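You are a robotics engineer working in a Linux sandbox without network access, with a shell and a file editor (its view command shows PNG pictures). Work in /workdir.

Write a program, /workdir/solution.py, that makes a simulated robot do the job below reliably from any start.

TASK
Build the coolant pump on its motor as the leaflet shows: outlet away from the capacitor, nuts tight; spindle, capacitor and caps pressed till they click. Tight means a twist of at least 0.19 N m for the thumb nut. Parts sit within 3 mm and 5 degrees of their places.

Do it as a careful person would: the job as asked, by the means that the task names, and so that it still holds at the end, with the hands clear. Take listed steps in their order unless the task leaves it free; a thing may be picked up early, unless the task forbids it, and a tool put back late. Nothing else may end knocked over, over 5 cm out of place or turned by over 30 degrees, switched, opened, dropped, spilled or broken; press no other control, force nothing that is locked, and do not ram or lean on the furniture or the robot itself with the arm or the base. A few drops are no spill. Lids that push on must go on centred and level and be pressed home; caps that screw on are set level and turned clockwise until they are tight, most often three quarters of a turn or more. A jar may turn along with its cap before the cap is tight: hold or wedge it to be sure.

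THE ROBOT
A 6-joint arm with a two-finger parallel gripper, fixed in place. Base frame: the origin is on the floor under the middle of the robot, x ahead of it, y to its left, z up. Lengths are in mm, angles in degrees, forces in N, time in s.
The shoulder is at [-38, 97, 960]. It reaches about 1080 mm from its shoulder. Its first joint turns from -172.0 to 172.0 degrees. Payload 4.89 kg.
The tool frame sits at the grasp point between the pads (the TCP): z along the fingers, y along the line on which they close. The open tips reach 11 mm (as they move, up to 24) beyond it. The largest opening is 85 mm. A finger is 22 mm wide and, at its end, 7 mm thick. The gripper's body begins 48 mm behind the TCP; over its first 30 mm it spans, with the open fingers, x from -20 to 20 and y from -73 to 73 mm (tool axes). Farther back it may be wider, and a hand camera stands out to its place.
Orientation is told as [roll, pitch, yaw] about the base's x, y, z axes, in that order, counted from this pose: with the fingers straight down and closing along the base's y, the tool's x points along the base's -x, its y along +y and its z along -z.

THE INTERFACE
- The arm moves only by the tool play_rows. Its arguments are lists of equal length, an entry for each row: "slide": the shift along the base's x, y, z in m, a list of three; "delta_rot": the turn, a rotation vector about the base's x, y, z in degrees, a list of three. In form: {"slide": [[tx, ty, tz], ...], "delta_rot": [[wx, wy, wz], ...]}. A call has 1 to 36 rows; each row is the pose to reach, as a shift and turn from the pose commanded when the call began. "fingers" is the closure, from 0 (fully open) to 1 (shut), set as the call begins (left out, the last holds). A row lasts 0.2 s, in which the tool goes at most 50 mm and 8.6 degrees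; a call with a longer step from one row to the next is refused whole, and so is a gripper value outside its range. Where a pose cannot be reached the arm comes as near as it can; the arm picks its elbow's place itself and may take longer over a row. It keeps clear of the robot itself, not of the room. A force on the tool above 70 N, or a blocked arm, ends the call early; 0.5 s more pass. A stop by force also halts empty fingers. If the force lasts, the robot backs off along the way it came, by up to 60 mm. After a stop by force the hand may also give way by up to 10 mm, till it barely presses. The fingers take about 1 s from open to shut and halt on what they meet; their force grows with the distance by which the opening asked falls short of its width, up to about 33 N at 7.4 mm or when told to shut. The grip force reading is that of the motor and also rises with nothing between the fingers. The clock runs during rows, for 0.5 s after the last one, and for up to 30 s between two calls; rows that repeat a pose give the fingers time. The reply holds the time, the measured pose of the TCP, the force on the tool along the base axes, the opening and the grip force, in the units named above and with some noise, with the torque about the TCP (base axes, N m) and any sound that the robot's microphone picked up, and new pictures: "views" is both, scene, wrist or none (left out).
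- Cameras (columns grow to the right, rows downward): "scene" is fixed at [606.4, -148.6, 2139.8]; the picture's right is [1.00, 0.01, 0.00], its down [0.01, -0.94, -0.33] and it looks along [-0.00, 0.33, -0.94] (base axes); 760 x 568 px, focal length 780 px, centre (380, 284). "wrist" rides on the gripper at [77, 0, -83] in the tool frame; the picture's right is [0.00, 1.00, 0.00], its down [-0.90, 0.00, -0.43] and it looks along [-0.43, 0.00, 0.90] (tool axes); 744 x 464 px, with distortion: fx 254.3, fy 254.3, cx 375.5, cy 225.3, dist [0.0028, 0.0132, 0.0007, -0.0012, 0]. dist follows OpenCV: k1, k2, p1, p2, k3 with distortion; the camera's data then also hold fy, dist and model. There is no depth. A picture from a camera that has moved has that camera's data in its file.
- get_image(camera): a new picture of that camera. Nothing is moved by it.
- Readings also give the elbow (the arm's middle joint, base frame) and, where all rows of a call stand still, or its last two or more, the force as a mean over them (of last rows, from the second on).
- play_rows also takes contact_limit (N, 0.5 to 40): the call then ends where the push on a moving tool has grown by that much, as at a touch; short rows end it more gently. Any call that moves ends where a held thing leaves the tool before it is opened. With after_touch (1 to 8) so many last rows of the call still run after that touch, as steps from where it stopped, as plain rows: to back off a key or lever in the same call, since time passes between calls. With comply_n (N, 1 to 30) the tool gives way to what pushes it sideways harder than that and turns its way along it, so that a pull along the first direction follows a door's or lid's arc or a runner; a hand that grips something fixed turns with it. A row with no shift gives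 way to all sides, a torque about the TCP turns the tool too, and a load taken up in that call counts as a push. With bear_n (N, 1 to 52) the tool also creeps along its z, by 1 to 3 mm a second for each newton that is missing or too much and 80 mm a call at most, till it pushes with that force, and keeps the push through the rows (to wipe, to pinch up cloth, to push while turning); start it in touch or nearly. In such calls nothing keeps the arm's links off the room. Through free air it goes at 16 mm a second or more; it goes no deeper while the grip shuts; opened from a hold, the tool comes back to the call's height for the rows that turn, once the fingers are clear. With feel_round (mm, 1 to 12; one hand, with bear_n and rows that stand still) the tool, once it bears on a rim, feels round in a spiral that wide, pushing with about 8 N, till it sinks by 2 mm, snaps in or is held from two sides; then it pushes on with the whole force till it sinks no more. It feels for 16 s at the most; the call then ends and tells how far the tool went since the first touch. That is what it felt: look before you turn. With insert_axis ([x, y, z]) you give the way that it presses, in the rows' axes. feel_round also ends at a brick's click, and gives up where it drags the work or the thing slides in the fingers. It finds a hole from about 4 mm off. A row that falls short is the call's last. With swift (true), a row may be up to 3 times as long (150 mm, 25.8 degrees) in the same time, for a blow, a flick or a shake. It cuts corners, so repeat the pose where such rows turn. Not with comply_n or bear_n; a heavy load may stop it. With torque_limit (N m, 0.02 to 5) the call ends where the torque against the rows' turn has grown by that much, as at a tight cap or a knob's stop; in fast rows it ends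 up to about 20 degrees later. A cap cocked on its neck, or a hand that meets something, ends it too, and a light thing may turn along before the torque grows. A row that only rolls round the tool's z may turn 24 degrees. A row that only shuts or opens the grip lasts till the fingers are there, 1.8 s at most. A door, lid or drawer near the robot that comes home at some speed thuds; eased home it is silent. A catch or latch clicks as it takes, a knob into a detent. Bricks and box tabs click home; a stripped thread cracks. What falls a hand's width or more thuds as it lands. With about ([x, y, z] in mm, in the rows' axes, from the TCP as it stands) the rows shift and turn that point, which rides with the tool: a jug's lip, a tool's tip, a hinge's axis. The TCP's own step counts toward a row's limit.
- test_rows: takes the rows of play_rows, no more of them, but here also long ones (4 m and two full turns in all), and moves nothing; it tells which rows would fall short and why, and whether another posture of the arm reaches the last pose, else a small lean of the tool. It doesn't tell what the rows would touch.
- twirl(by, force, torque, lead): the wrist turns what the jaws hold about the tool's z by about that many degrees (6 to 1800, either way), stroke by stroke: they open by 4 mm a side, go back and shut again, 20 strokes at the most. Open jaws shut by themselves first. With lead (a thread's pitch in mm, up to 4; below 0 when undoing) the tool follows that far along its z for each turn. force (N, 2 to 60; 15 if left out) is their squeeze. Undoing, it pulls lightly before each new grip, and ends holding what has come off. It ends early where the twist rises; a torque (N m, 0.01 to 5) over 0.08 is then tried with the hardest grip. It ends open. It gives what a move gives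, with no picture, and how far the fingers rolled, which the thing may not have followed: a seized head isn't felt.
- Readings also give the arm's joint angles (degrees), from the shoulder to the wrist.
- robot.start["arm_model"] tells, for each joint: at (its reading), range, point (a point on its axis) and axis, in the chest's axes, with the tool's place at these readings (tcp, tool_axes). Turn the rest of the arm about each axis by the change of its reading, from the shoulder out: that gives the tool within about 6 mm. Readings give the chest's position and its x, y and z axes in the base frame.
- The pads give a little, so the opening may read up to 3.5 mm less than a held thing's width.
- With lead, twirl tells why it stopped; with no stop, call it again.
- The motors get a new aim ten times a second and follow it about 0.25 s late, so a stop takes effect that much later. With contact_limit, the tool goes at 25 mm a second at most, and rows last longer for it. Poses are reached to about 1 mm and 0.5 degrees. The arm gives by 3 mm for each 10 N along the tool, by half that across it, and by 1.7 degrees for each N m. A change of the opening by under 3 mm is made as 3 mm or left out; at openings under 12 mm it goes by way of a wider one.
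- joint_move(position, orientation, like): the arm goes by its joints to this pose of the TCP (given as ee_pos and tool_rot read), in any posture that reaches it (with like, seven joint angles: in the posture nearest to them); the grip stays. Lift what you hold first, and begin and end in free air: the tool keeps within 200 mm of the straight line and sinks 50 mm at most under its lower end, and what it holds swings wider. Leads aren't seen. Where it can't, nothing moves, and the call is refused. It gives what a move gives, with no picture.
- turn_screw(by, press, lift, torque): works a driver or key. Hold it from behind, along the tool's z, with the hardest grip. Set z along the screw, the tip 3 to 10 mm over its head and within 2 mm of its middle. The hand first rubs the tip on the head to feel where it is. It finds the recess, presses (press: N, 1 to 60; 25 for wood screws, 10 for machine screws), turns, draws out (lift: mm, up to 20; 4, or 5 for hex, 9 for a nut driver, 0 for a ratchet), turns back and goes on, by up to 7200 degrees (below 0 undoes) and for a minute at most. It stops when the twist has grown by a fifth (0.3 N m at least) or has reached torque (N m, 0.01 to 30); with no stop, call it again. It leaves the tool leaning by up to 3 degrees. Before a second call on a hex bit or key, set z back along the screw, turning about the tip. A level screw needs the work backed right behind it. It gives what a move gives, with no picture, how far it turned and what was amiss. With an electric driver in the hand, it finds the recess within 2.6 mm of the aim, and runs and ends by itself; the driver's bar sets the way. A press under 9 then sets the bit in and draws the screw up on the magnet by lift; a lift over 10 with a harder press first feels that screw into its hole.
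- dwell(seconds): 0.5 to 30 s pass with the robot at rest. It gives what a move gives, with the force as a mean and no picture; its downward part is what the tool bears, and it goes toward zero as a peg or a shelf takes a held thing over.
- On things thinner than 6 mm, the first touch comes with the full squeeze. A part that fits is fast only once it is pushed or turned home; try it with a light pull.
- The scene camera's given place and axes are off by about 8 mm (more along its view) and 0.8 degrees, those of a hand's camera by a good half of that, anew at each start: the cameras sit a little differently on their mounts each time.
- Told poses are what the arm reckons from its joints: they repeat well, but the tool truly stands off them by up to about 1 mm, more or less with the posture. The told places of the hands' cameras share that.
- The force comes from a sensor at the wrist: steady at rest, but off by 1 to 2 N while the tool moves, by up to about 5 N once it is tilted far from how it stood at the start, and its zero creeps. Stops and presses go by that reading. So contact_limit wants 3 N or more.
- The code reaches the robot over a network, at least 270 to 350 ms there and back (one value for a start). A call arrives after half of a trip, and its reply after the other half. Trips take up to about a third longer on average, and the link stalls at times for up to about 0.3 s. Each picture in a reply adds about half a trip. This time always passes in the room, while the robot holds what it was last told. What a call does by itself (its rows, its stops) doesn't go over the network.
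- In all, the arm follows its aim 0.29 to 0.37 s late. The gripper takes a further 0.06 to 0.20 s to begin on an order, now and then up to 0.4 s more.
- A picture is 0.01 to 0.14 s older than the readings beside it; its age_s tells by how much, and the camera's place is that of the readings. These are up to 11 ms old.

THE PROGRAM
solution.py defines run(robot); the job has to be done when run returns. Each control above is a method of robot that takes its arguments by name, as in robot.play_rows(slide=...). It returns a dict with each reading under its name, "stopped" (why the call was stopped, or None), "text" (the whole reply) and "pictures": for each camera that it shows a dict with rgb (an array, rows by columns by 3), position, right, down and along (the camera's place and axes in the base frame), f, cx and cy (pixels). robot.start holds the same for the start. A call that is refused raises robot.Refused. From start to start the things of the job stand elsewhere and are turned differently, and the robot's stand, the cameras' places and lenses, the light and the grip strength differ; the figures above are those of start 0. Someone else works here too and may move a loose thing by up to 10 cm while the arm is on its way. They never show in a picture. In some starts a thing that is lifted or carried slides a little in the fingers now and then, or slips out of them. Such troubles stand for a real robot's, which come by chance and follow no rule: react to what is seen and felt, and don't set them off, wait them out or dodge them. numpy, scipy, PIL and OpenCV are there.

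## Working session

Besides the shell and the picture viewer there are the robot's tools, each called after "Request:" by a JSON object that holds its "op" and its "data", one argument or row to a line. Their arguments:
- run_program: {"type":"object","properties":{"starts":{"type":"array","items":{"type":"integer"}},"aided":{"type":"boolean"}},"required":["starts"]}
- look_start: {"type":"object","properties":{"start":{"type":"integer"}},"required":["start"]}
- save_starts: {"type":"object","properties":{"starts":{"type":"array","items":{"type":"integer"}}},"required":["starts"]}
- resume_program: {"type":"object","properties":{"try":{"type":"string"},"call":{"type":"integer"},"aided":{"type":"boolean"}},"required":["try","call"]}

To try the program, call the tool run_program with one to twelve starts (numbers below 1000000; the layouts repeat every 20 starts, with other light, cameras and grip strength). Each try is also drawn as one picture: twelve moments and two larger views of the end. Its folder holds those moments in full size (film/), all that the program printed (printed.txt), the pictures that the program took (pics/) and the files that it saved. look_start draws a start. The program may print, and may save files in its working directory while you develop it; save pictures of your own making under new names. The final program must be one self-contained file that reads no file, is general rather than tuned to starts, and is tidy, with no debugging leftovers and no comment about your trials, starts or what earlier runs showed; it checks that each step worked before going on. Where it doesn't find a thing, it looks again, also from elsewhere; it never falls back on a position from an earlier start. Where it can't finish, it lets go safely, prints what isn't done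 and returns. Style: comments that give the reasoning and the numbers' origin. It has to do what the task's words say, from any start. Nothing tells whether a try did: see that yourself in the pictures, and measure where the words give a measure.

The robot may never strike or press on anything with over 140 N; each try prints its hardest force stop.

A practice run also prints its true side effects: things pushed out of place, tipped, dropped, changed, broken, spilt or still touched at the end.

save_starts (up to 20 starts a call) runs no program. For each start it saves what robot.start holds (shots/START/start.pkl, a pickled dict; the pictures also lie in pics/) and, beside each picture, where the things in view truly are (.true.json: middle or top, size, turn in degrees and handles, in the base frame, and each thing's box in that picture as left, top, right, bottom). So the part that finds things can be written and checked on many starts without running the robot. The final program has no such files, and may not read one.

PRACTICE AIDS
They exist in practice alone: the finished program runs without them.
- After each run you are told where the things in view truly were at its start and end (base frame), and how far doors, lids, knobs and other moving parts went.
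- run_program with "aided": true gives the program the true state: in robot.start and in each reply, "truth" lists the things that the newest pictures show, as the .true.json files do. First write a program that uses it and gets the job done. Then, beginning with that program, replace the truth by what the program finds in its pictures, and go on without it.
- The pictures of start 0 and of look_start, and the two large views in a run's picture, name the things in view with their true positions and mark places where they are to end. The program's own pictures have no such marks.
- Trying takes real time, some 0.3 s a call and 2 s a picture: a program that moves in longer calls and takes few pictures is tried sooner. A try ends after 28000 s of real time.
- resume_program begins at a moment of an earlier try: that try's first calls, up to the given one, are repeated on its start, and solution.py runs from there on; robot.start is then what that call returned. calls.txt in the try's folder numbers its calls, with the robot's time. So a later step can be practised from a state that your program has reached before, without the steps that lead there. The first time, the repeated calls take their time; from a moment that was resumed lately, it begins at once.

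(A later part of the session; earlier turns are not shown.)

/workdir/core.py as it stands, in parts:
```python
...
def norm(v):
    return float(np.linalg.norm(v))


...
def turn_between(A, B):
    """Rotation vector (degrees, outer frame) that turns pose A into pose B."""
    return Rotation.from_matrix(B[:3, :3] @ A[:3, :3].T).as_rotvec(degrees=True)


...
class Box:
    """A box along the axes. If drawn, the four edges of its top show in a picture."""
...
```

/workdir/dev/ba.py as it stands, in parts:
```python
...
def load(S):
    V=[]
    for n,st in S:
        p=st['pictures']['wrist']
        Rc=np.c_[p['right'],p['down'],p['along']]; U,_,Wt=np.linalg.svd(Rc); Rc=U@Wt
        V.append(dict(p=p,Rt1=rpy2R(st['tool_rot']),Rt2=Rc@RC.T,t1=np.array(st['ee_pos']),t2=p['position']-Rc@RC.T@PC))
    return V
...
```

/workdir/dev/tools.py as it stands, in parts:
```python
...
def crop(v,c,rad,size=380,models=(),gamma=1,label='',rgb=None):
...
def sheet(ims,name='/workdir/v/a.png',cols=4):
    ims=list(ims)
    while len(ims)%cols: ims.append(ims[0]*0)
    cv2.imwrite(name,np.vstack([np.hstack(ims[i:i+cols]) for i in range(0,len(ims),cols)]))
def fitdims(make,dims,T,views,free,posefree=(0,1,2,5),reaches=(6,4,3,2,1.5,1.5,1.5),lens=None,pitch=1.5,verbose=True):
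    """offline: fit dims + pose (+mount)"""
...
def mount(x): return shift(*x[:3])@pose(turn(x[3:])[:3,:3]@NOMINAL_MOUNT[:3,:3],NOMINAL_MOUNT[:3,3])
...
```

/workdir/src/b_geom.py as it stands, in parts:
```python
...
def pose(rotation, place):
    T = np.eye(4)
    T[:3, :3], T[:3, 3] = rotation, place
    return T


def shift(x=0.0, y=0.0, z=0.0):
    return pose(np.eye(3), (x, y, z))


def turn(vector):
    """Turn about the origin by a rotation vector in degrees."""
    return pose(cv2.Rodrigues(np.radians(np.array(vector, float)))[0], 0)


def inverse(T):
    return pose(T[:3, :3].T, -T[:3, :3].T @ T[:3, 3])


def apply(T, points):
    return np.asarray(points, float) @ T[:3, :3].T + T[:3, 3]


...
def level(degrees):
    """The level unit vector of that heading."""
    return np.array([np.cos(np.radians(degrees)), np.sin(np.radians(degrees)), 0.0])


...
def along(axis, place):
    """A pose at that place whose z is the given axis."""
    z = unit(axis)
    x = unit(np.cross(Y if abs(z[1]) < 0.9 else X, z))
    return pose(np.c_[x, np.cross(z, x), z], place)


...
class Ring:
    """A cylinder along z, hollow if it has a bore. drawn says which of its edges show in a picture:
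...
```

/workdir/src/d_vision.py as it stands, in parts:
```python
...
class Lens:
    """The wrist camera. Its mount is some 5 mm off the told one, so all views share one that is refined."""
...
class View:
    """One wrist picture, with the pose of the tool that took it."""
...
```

View /workdir/v/a.png

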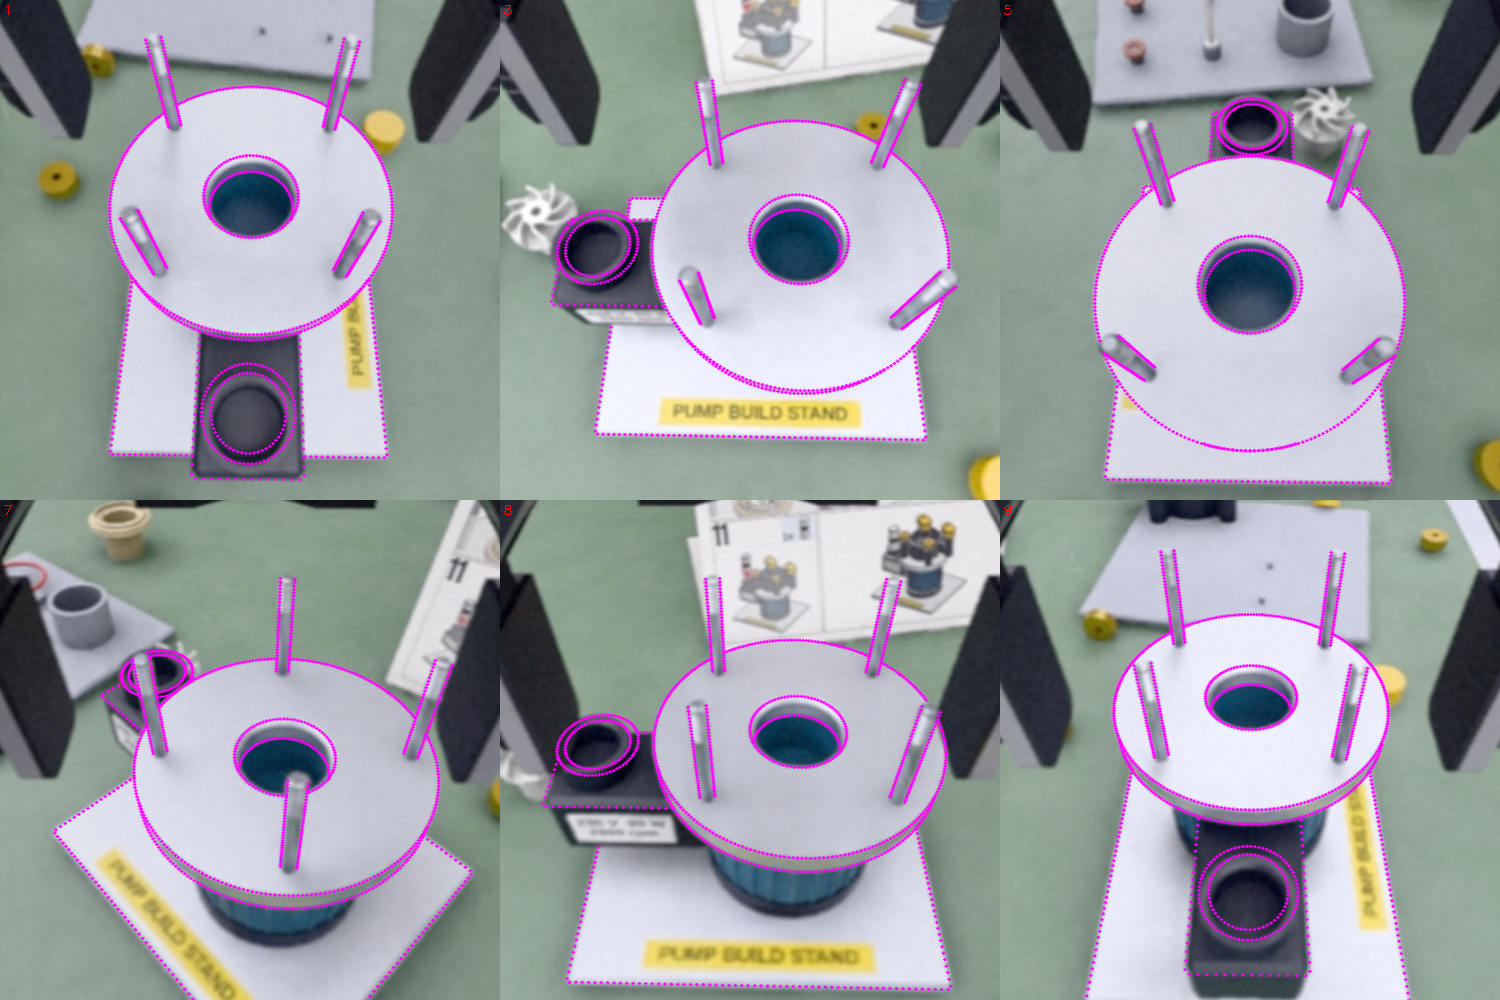

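```bash
cd /workdir; cat > t0.py <<'E'
from dev.tools import *
S=pickle.load(open('runs/003_start0/shots.pkl','rb'))
lens=Lens(S[0][1]['pictures']['wrist']); lens.mount=mount([.1,-.6,4.6,.3,.7,-.58])
V=[View(s,lens) for n,s in S]
ims=[]
def job(make,d,T,idx,show,rad,zc,pf=(0,1),fixed=(),g=1,reaches=(3,2,2,1.5,1.5,1.5)):
    vs=[V[i] for i in idx]
    _,T=fitdims(make,d,T,vs,[],pf,reaches=(5,3,2),verbose=False,pitch=1.)
    d,T=fitdims(make,d,T,vs,[k for k in d if k not in fixed],pf,reaches=reaches,pitch=1.)
    ims.extend(crop(V[i],apply(T,[0,0,zc]),rad,380,[(make(d),T)],g,i) for i in show)
job(lambda d:[Ring(d['br'],0,d['f0'],d['bore'],drawn='BS'),Ring(d['fr'],d['f0'],d['f1'],d['bore']),Ring(d['lr'],d['f1'],d['l1'],d['lb'],drawn='Tt'),Ring(d['bo'],2,d['bz'],d['bb'],drawn='Tt')],
    dict(br=18,f0=28,f1=36,bore=16,fr=29,lr=25,l1=40,lb=22,bo=9,bz=8,bb=4),shift(450,734,740),[13,15,20,21,22,10,12],[20,21,22,15],42,22)
job(lambda d:[Ring(d['br'],0,d['f0'],drawn='BS'),Ring(d['fr'],d['f0'],d['f1'],drawn='B'),Ring(d['hr'],d['f1'],d['h1'],d['hb'],drawn='Tt')],
    dict(br=14,f0=24,f1=26,fr=21,hr=8,h1=36,hb=3.3),shift(521,524,740),[23,24,12,9,1],[23,24,12,9],35,18,fixed=('f1',))
job(lambda d:[Ring(d['r'],d['c1'],d['top'],drawn='TS'),Ring(d['cr'],d['c0'],d['c1'],drawn='TBS'),Ring(d['hr'],0,d['c0'],drawn='BS')],
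    dict(r=3,top=61,c1=14,c0=11,cr=5.5,hr=6),shift(407,522,750),[10,11,12,16,17,18],[10,11],42,30)
job(lambda d:[Ring(d['r'],d['z0'],d['z1'],d['b'])],dict(r=9,z0=10,z1=13,b=3.5),shift(371,475,750),[16,17,10,11,12],[16,17],20,10)
job(lambda d:[Ring(d['r'],d['z']-.5,d['z']+.5,d['b'],drawn='Tt')],dict(r=29,z=11.7,b=25.5),shift(371,646,750),[13,14,15,21],[13,15],45,10)
job(lambda d:[Ring(d['r'],d['z0'],d['z1'],d['b']),Ring(6.5,0,d['z0'],drawn='')],dict(r=12.5,z0=5,z1=15,b=3),shift(453,264,740),[30,31,1,8],[30,31],22,8)
sheet(ims); ims=[]
job(lambda d:[Ring(d['r'],0,d['z1'])],dict(r=14,z1=16),shift(605,236,740),[35,36,7,31],[35,36],22,8)
job(lambda d:[Ring(d['r'],d['z0'],15,3),Ring(d['h'],0,d['z0'],drawn='BS')],dict(r=12.5,z0=5,h=6.5),along(level(128),[804,344,752.4])@shift(0,0,-7.5),[28,29,5,7],[28,29],22,8,pf=(0,1,2,3,4))
job(lambda d:[Ring(d['r'],0,d['b0'],drawn='BS'),Ring(d['r'],d['b0'],d['b1'],drawn='TBS'),Ring(d['r'],d['b1'],d['top'],drawn='TS')],dict(r=12.5,b0=29,b1=40,top=58),along(level(112),[157,615,752.5])@shift(0,0,-29),[25,26,27,19],[25,26,27,19],42,29,pf=(0,1,2,3,4))
job(lambda d:[Ring(d['r'],0,d['h']),Ring(d['ir'],d['h'],d['ih'],drawn='TS'),Ring(d['orr'],d['o0'],d['oh'],at=(d['ox'],0)),Box((0,-8,12),(78,8,28))]+[Ring(d['lr'],0,d['lh'],d['lb'],at=(a*d['s'],b*d['s'])) for a in(-1,1) for b in(-1,1)],
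    dict(r=36,h=40,ir=10,ih=74,orr=10,o0=10,oh=74,ox=70,lr=9,lh=38,lb=3.5,s=35.4),shift(927,164,750)@turn(47*Z)@shift(-17.5,0,0),[38,39,40,41,42,43],[38,39,41,43,40,42,32,29],85,35,pf=(0,1,5),g=.55,reaches=(6,5,4,3,3,2,2,1.5,1.5))
sheet(ims,'v/b.png')
E
python3 t0.py
```

```text
{'br': 17.67, 'f0': 29.44, 'f1': 34.99, 'bore': 15.81, 'fr': 29.12, 'lr': 25.27, 'l1': 38.78, 'lb': 22.12, 'bo': 9.26, 'bz': 5.68, 'bb': 5.04} [449.42 734.37 740.  ] 0.0 0.0 [(0.31, 0.67), (0.29, 0.66), (0.3, 0.64), (0.29, 0.64), (0.31, 0.6), (0.39, 0.59), (0.38, 0.49)]
{'br': 14.53, 'f0': 26.66, 'fr': 21.19, 'hr': 8.64, 'h1': 35.97, 'hb': 2.9} [520.67 524.72 740.  ] 0.0 0.0 [(0.24, 0.76), (0.22, 0.73), (0.22, 0.74), (0.18, 0.8), (0.22, 0.79)]
{'r': 3.07, 'top': 59.51, 'c1': 12.14, 'c0': 10.07, 'cr': 5.42, 'hr': 7.48} [407.14 522.38 750.  ] 0.0 0.0 [(0.27, 0.45), (0.3, 0.52), (0.24, 0.43), (0.2, 0.58), (0.19, 0.63), (0.19, 0.54)]
{'r': 8.91, 'z0': 9.07, 'z1': 12.31, 'b': 3.83} [370.34 474.97 750.  ] 0.0 0.0 [(0.22, 0.74), (0.23, 0.73), (0.15, 0.73), (0.22, 0.75), (0.22, 0.69)]
{'r': 29.04, 'z': 10.6, 'b': 25.34} [370.47 646.   750.  ] 0.0 0.0 [(0.16, 0.84), (0.21, 0.82), (0.17, 0.82), (0.16, 0.83)]
{'r': 12.52, 'z0': 4.66, 'z1': 14.24, 'b': 2.84} [452.99 264.37 740.  ] 0.0 0.0 [(0.21, 0.65), (0.22, 0.74), (0.19, 0.8), (0.26, 0.83)]
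{'r': 14.04, 'z1': 14.88} [605.08 236.48 740.  ] 0.0 0.0 [(0.15, 0.85), (0.15, 0.84), (0.19, 0.87), (0.52, 0.74)]
{'r': 12.46, 'z0': 5.63, 'h': 6.71} [808.67 338.18 751.64] -52.1 88.7 [(0.32, 0.7), (0.3, 0.68), (0.29, 0.6)]
{'r': 12.36, 'b0': 28.37, 'b1': 39.66, 'top': 56.37} [167.35 589.34 750.89] -67.57 87.9 [(0.25, 0.62), (0.32, 0.55), (0.24, 0.57), (0.46, 0.01)]
{'r': 36.97, 'h': 37.18, 'ir': 10.36, 'ih': 72.14, 'orr': 10.29, 'o0': 11.92, 'oh': 72.27, 'ox': 69.95, 'lr': 9.41, 'lh': 39.32, 'lb': 3.35, 's': 35.38} [914.63 151.71 750.  ] 47.09 0.0 [(0.21, 0.6), (0.21, 0.73), (0.21, 0.67), (0.27, 0.7), (0.19, 0.71), (0.25, 0.68)]
```

View /workdir/v/a.png

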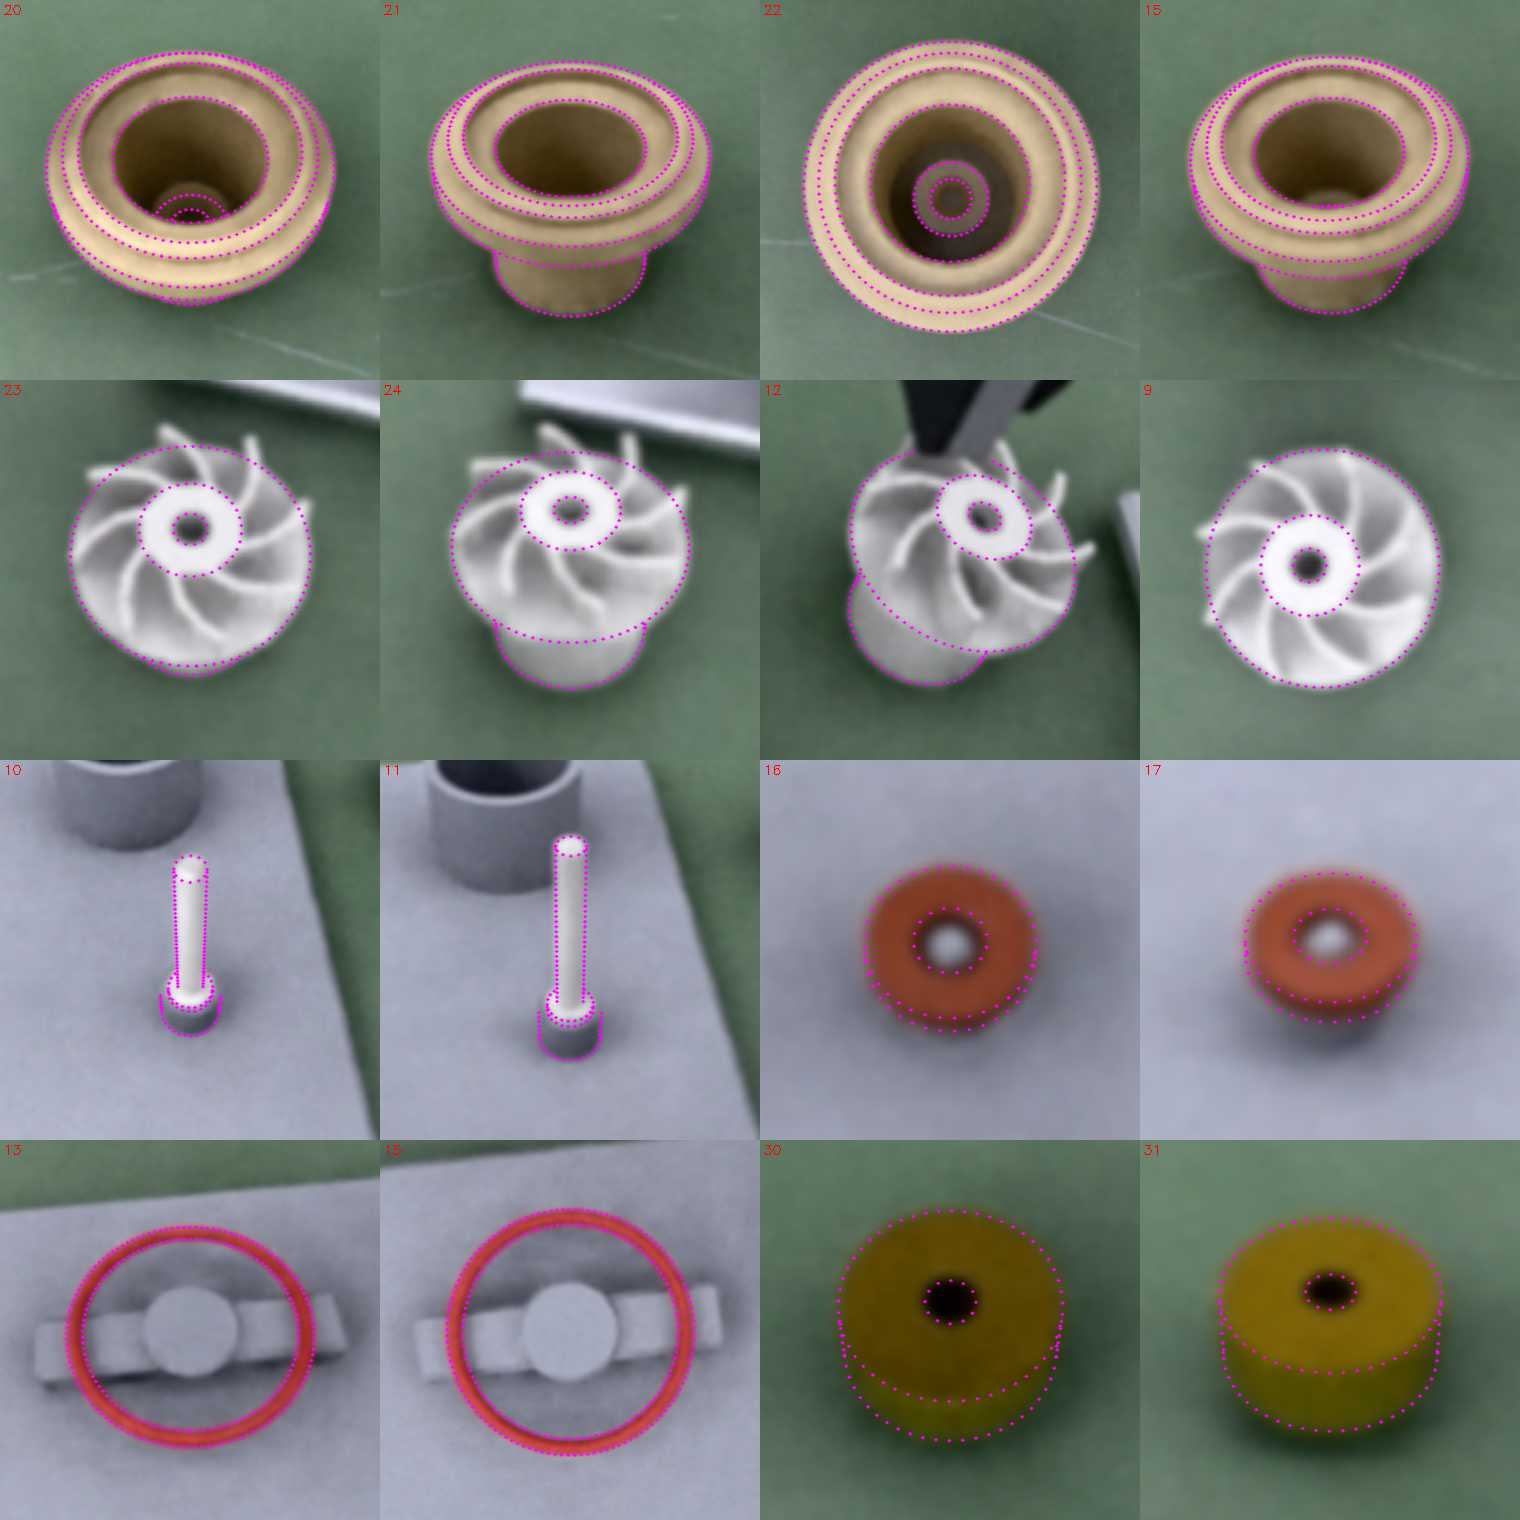

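View /workdir/v/b.png

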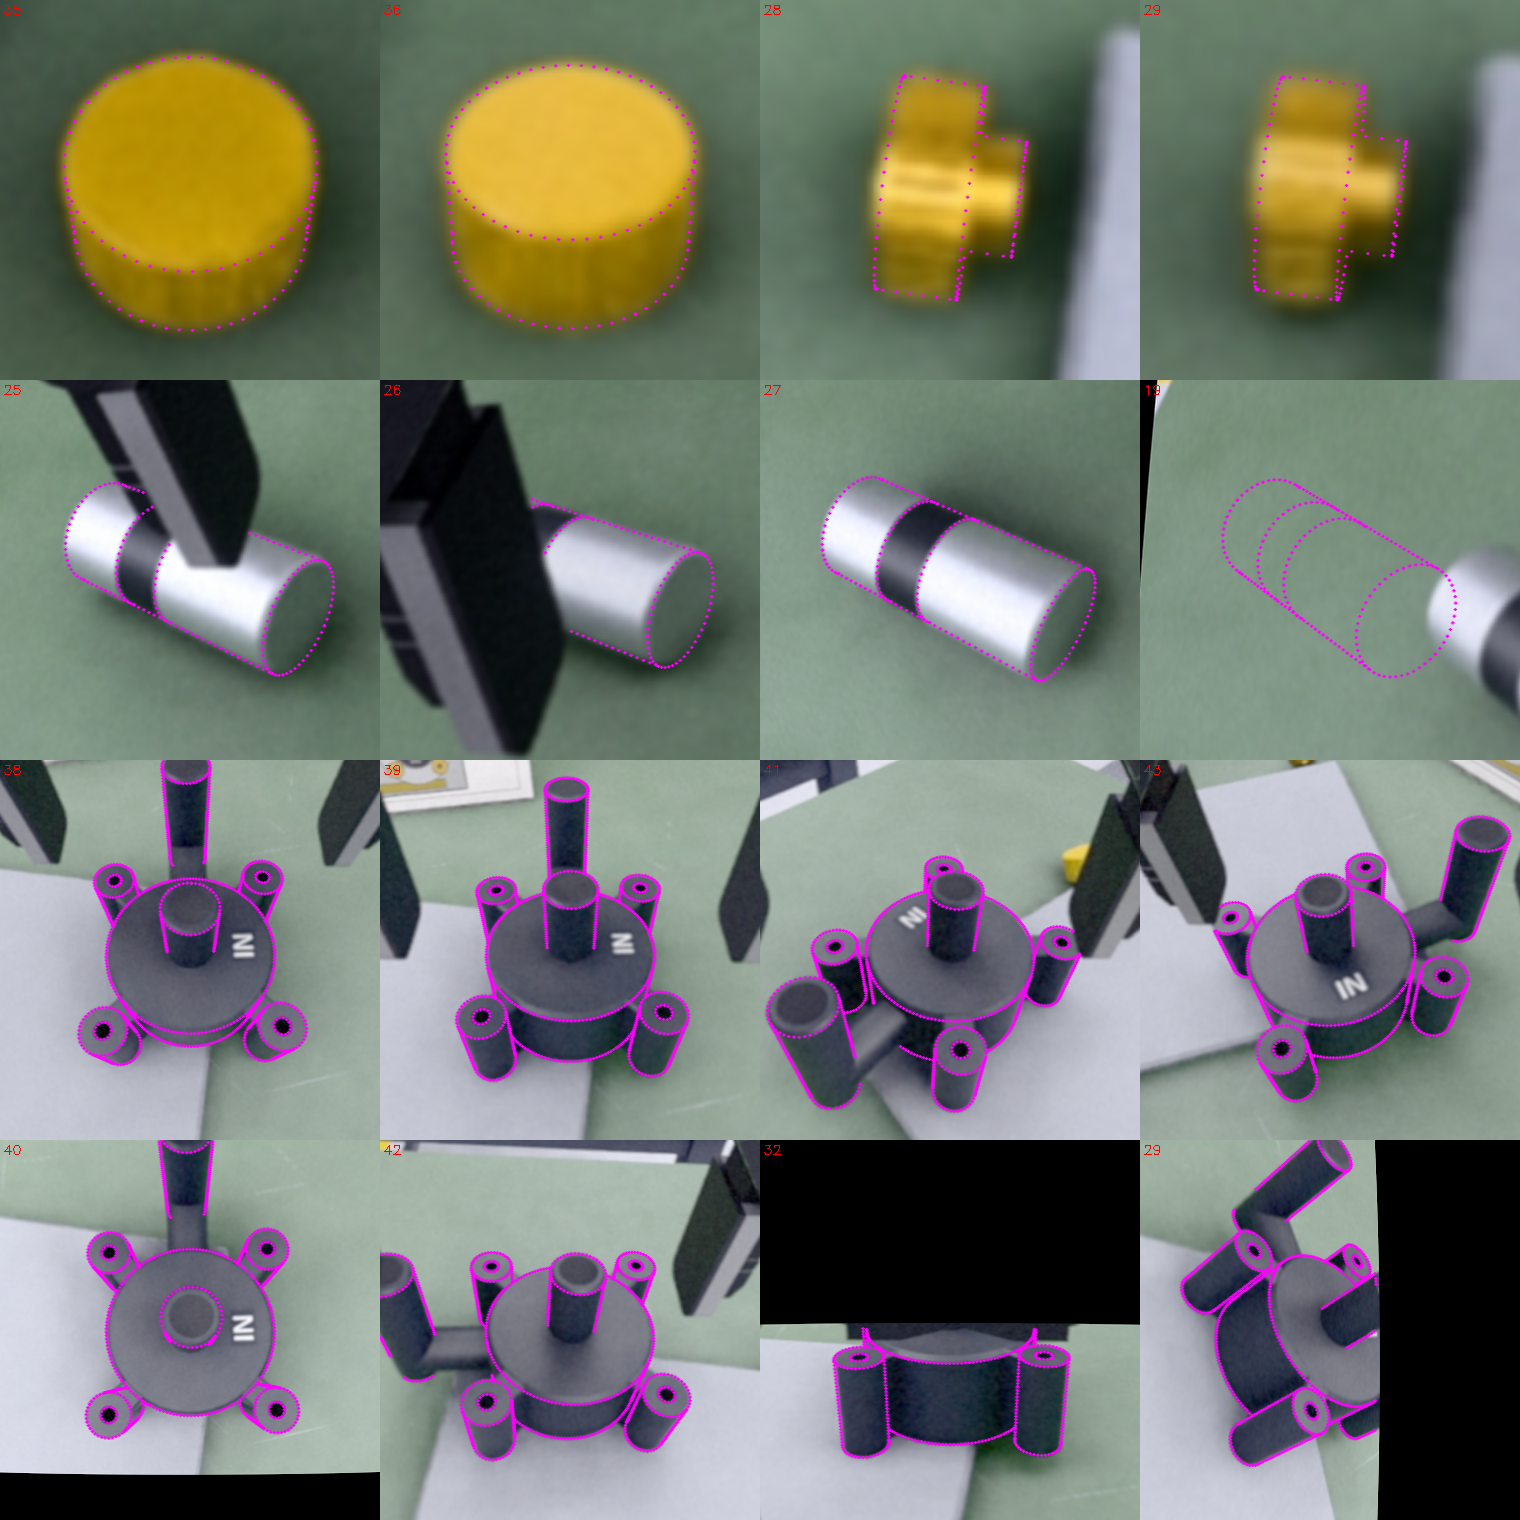

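```bash
cd /workdir
cat > t0.py <<'E'
from dev.tools import *
S=pickle.load(open('runs/003_start0/shots.pkl','rb'))
lens=Lens(S[0][1]['pictures']['wrist']); lens.mount=mount([.1,-.6,4.0,.3,.7,-.58])
V=[View(s,lens) for n,s in S]
ims=[]
mk=lambda d:[Box((-d['x'],-d['y'],0),(d['x'],d['y'],10),True),Ring(d['r1'],10,d['h1'],d['b1'],at=(d['x1'],d['y1'])),Ring(d['r2'],10,d['h2'],d['b2'],at=(d['x2'],d['y2'])),
  Box((-45-d['bl'],60-d['bw'],10),(-45+d['bl'],60+d['bw'],d['bh']),True),Ring(d['r3'],20,d['h3'],at=(-45,60),drawn='T'),Ring(2.5,10,d['ph'],at=(d['px'],d['py']))]
d=dict(x=100,y=110,r1=22,h1=42,b1=19,x1=55,y1=55,r2=17,h2=20,b2=13.5,x2=-60,y2=-60,bl=37,bw=8,bh=22,r3=11,h3=24,ph=22,px=0,py=0)
T=shift(369,571,740)@turn(-38*Z)
idx=[3,10,11,12,13,14,15,16,17,18,19]
d,T=fitdims(mk,d,T,[V[i] for i in idx],list(d),(0,1,2,5),reaches=(8,8,6,6,4,4,3,2,2,1.5))
ims+=[crop(V[i],apply(T,[0,0,10]),150,500,[(mk(d),T)],1,i) for i in (12,16,3)]
B=pickle.load(open('runs/002_start0/shots.pkl','rb')); W=[View(s,lens) for n,s in B]
mk=lambda d:[Box((-d['w'],0,-3),(d['w'],d['h'],0),True)]
T=shift(852,446,741)@turn(-33.7*Z)@turn(62*X)
vs=[W[0],W[1],W[6],W[7],W[9],V[0],V[1],V[3],V[5],V[8],V[9]]
d,T=fitdims(mk,dict(w=212,h=300),T,vs,['w','h'],(0,1,2,3,4,5),reaches=(15,15,10,10,8,6,4,4,3,2,2),pitch=3)
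ims+=[crop(v,apply(T,[0,100,0]),330,500,[(mk(d),T)],1,i) for i,v in enumerate([W[0],V[9],V[5]])]
sheet(ims,cols=3)
E
python3 t0.py; python3 - <<'E'
import cv2,pickle,numpy as np
o=[]
for s,(x,y,r) in ((2,(285,90,110)),(16,(480,80,100)),(9,(130,90,85)),(0,(120,170,90))):
    im=pickle.load(open(f'/workdir/shots/{s}/start.pkl','rb'))['pictures']['scene']['rgb'][:,:,::-1]
    im=cv2.getRectSubPix(np.ascontiguousarray(im),(2*r,2*r),(x,y)); o.append(cv2.resize((255*(im/255.)**.5).astype('u1'),(375,375),interpolation=cv2.INTER_CUBIC))
a=cv2.imread('/workdir/v/a.png'); cv2.imwrite('/workdir/v/a.png',np.vstack([a,np.hstack(o)]))
E
```

```text
{'x': 99.72, 'y': 109.86, 'r1': 19.75, 'h1': 43.31, 'b1': 18.99, 'x1': 51.45, 'y1': 59.59, 'r2': 14.8, 'h2': 10.64, 'b2': 14.81, 'x2': -64.58, 'y2': -50.51, 'bl': 36.38, 'bw': 7.77, 'bh': 19.9, 'r3': 11.59, 'h3': 23.23, 'ph': 20.48, 'px': -6.24, 'py': -4.69} [368.68 570.82 738.67] -37.83 0.0 [(0.43, 0.56), (0.33, 0.54), (0.35, 0.61), (0.32, 0.51), (0.34, 0.43), (0.3, 0.55), (0.34, 0.44), (0.33, 0.63), (0.37, 0.6), (0.31, 0.6), (0.37, 0.6)]
{'w': 204.85, 'h': 306.39} [857.66 447.71 725.33] -32.7 66.04 [(0.5, 0.21), (0.47, 0.33), (0.7, 0.22), (0.69, 0.21), (0.69, 0.12), (0.5, 0.47), (0.48, 0.21), (1.01, 0.28), (0.82, 0.24), (0.54, 0.38), (0.41, 0.17)]
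```

View /workdir/v/a.png

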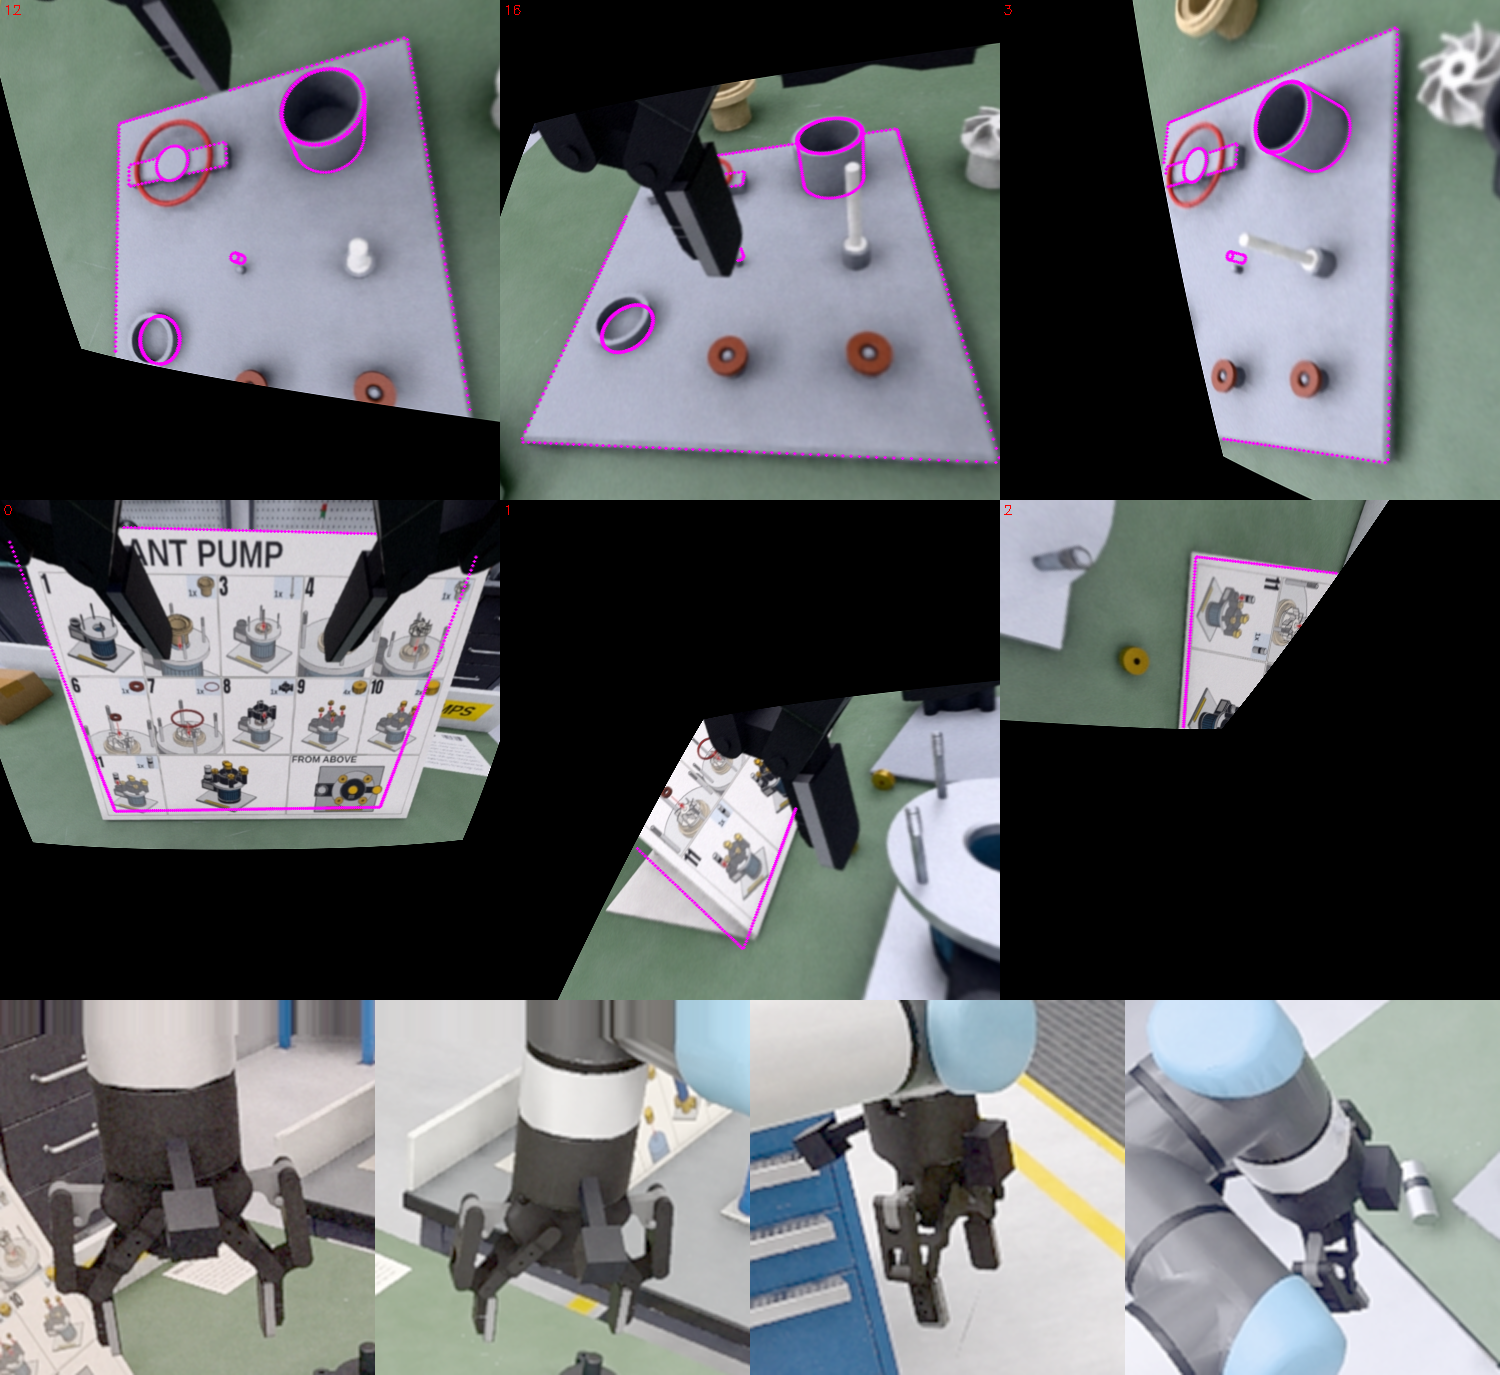

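```bash
cd /workdir; cat > solution.py <<'E'
import sys; sys.path.insert(0,'/workdir')
from core import *
import pickle
R0=np.diag([-1.,1.,-1.])
def meas(r): return pose(Rotation.from_euler('xyz',r['tool_rot'],degrees=True).as_matrix()@R0,r['ee_pos'])
def run(robot):
    last=robot.start; shots=[('start',last)]
    def go(T,**kw):
        nonlocal last
        A=meas(last); w=turn_between(A,T); d=T[:3,3]-A[:3,3]
        n=int(max(1,np.ceil(norm(d)/40),np.ceil(norm(w)/8))); f=np.r_[np.arange(1,n+1)/n,1,1]
        last=robot.play_rows(slide=[(d*k/1000).tolist() for k in f],delta_rot=[(w*k).tolist() for k in f],**kw)
        print((meas(last)[:3,3]-T[:3,3]).round(2),turn_between(T,meas(last)).round(2),last['stopped'],last['gripper_width'],last['finger_force'],kw)
        if 'views' in kw: shots.append(('s',last))
    p=[30,440,1130]
    go(shift(300,350,1130)@pose(R0,0))
    for yaw,f in ((0,0),(90,0),(90,.7),(170,.7),(170,.3)):
        go(shift(*p)@turn(yaw*Z)@pose(R0,0),fingers=f)
        go(shift(*p)@turn(yaw*Z)@pose(R0,0),views='both')
    go(shift(*p)@turn(90*Z)@pose(R0,0))
    for f in (0.1,.2,.4,.5,.6,.8,.9,1,.5,0): go(shift(*p)@turn(90*Z)@pose(R0,0),fingers=f)
    pickle.dump(shots,open('shots.pkl','wb'))
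E
```

```text
(no output)
```

Request:
{"op": "run_program", "data": {
  "starts": [5]
}}

```text
start 5: the program ran to its end; ended at 45 s after 22 calls; force stops 0; side effects: none; picture: runs/004_start5/film.png
truly, at the start (base frame, mm): pump motor middle [433.0, 307.0, 816.0], turned 46.0 degrees; magnet can middle [113.0, 450.0, 763.0], turned -180.0 degrees; thrust washer middle [273.0, 383.0, 761.0], turned -50.0 degrees; magnet impeller middle [351.0, 661.0, 758.0], turned -62.0 degrees; thrust washer middle [235.0, 429.0, 761.0], turned -50.0 degrees; casing seal middle [310.0, 550.0, 762.0], turned -50.0 degrees; pump casing middle [725.0, 231.0, 787.0], turned -165.0 degrees; ceramic spindle middle [319.0, 422.0, 782.0], turned -50.0 degrees; thumb nut middle [654.0, -53.0, 747.0], turned 141.0 degrees; thumb nut middle [553.0, 497.0, 747.0], turned -77.0 degrees; thumb nut middle [777.0, 128.0, 757.0], turned 32.0 degrees; thumb nut middle [593.0, 378.0, 747.0], turned 100.0 degrees; port cap middle [705.0, 14.0, 754.0], turned -11.0 degrees; port cap middle [488.0, 185.0, 748.0], turned 114.0 degrees; motor capacitor middle [482.0, 523.0, 752.0], turned 150.0 degrees; parts board middle [679.0, 160.0, 748.0], turned -44.0 degrees
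truly, at the end (base frame, mm): pump motor middle [433.0, 307.0, 816.0], turned 46.0 degrees; magnet can middle [113.0, 450.0, 763.0], turned -180.0 degrees; thrust washer middle [273.0, 383.0, 761.0], turned -50.0 degrees; magnet impeller middle [351.0, 661.0, 758.0], turned -62.0 degrees; thrust washer middle [235.0, 429.0, 761.0], turned -50.0 degrees; casing seal middle [310.0, 550.0, 762.0], turned -50.0 degrees; pump casing middle [725.0, 231.0, 787.0], turned -165.0 degrees; ceramic spindle middle [319.0, 422.0, 782.0], turned -50.0 degrees; thumb nut middle [654.0, -53.0, 747.0], turned 141.0 degrees; thumb nut middle [553.0, 497.0, 747.0], turned -77.0 degrees; thumb nut middle [777.0, 128.0, 757.0], turned 32.0 degrees; thumb nut middle [593.0, 378.0, 747.0], turned 100.0 degrees; port cap middle [705.0, 14.0, 754.0], turned -11.0 degrees; port cap middle [488.0, 185.0, 748.0], turned 114.0 degrees; motor capacitor middle [482.0, 523.0, 752.0], turned 150.0 degrees
[0.  0.2 0. ] [-0.1 -0.   0.1] None 85.1 0.1 {}
[-0.4 -0.1 -0.1] [ 0.  -0.1  0.1] None 85.1 0.0 {'fingers': 0}
[-0.2 -0.1 -0.2] [ 0.  -0.1  0.1] None 85.1 0.0 {'views': 'both'}
[ 0.4 -0.1  0.1] [ 0.   0.  -0.5] None 85.1 0.1 {'fingers': 0}
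[ 0.4 -0.1  0.1] [ 0.   0.  -0.1] None 85.1 0.0 {'views': 'both'}
[ 0.4 -0.1  0.1] [0.  0.  0.2] None 25.3 0.0 {'fingers': 0.7}
[-0.6  0.   0.2] [-0.   0.1  0.2] None 25.3 0.0 {'views': 'both'}
[ 0.1 -0.2  0.1] [-0.13 -0.18 -0.3 ] None 25.3 0.0 {'fingers': 0.7}
[ 0.1 -0.1  0.1] [-0.13 -0.18  0.1 ] None 25.3 0.0 {'views': 'both'}
[0.  0.6 0.1] [0.43 0.13 0.2 ] None 59.3 0.0 {'fingers': 0.3}
[ 0.1 -0.1  0. ] [-0.06  0.21  0.2 ] None 59.3 0.0 {'views': 'both'}
[ 0.   0.  -0.5] [-0.4  0.3 -0.2] None 59.3 0.0 {}
[ 0.   0.  -0.1] [-0.  -0.2 -0.2] None 76.4 0.0 {'fingers': 0.1}
[ 0.   0.  -0.1] [-0.  -0.2 -0.2] None 68.4 0.0 {'fingers': 0.2}
[ 0.1  0.  -0.1] [0.1 0.3 0.3] None 51.1 0.1 {'fingers': 0.4}
[ 0.  -0.1 -0.1] [-0.  -0.1 -0.1] None 42.4 0.1 {'fingers': 0.5}
[ 0.  -0.1 -0.1] [-0.  -0.1 -0.1] None 34.4 0.0 {'fingers': 0.6}
[-0.2 -0.1  1. ] [-0.  -0.1 -0.1] None 17.7 0.0 {'fingers': 0.8}
[ 0.2 -0.1  0. ] [0.1 0.4 0.4] None 8.7 0.1 {'fingers': 0.9}
[0.1 0.8 0.1] [-0.  -0.1 -0.1] None 0.0 25.2 {'fingers': 1}
[-0.3 -0.1  0.1] [ 0.1 -0.1 -0.1] None 42.8 0.1 {'fingers': 0.5}
[-0.3 -0.1  0.1] [ 0.1 -0.1 -0.1] None 85.1 0.0 {'fingers': 0}
```

```bash
cd /workdir; cat > t0.py <<'E'
from dev.tools import *
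S=pickle.load(open('runs/004_start5/shots.pkl','rb'))[1:]
R0=np.diag([-1.,1.,-1.])
def meas(r): return pose(Rotation.from_euler('xyz',r['tool_rot'],degrees=True).as_matrix()@R0,r['ee_pos'])
ims=[]
for n,r in S:
    p=r['pictures']['scene']; T=meas(r); e=apply(inverse(T),p['position']); print(e.round())
    # rectify on the tool plane (xz or yz) that faces the camera
    ax=1 if abs(e[0])>abs(e[1]) else 0
    g=(np.arange(600)-300)*.45
    P=np.zeros((600,600,3)); P[...,ax]=g[None,:]; P[...,2]=g[:,None]-70
    W=apply(T,P)-p['position']; u=W@p['right']/(W@p['along'])*p['f']+p['cx']; v=W@p['down']/(W@p['along'])*p['f']+p['cy']
    im=cv2.remap(np.ascontiguousarray(p['rgb'][:,:,::-1]),u.astype('f4'),v.astype('f4'),cv2.INTER_CUBIC); im=(255*(im/255.)**.55).astype('u1')
    for k in range(-120,121,20):
        cv2.line(im,(int(300+k/.45),0),(int(300+k/.45),600),(0,0,255) if k==0 else (0,200,0),1)
    for k in range(-200,61,20): cv2.line(im,(0,int(300+(k+70)/.45)),(600,int(300+(k+70)/.45)),(0,0,255) if k==0 else (0,200,0),1)
    ims.append(im)
sheet([ims[0],ims[1],ims[2],ims[3]],cols=2)
E
python3 t0.py
```

```text
[ 274.   -7. -336.]
[   8.  275. -335.]
[   7.  274. -335.]
[-268.   55. -336.]
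[-270.   55. -334.]
```

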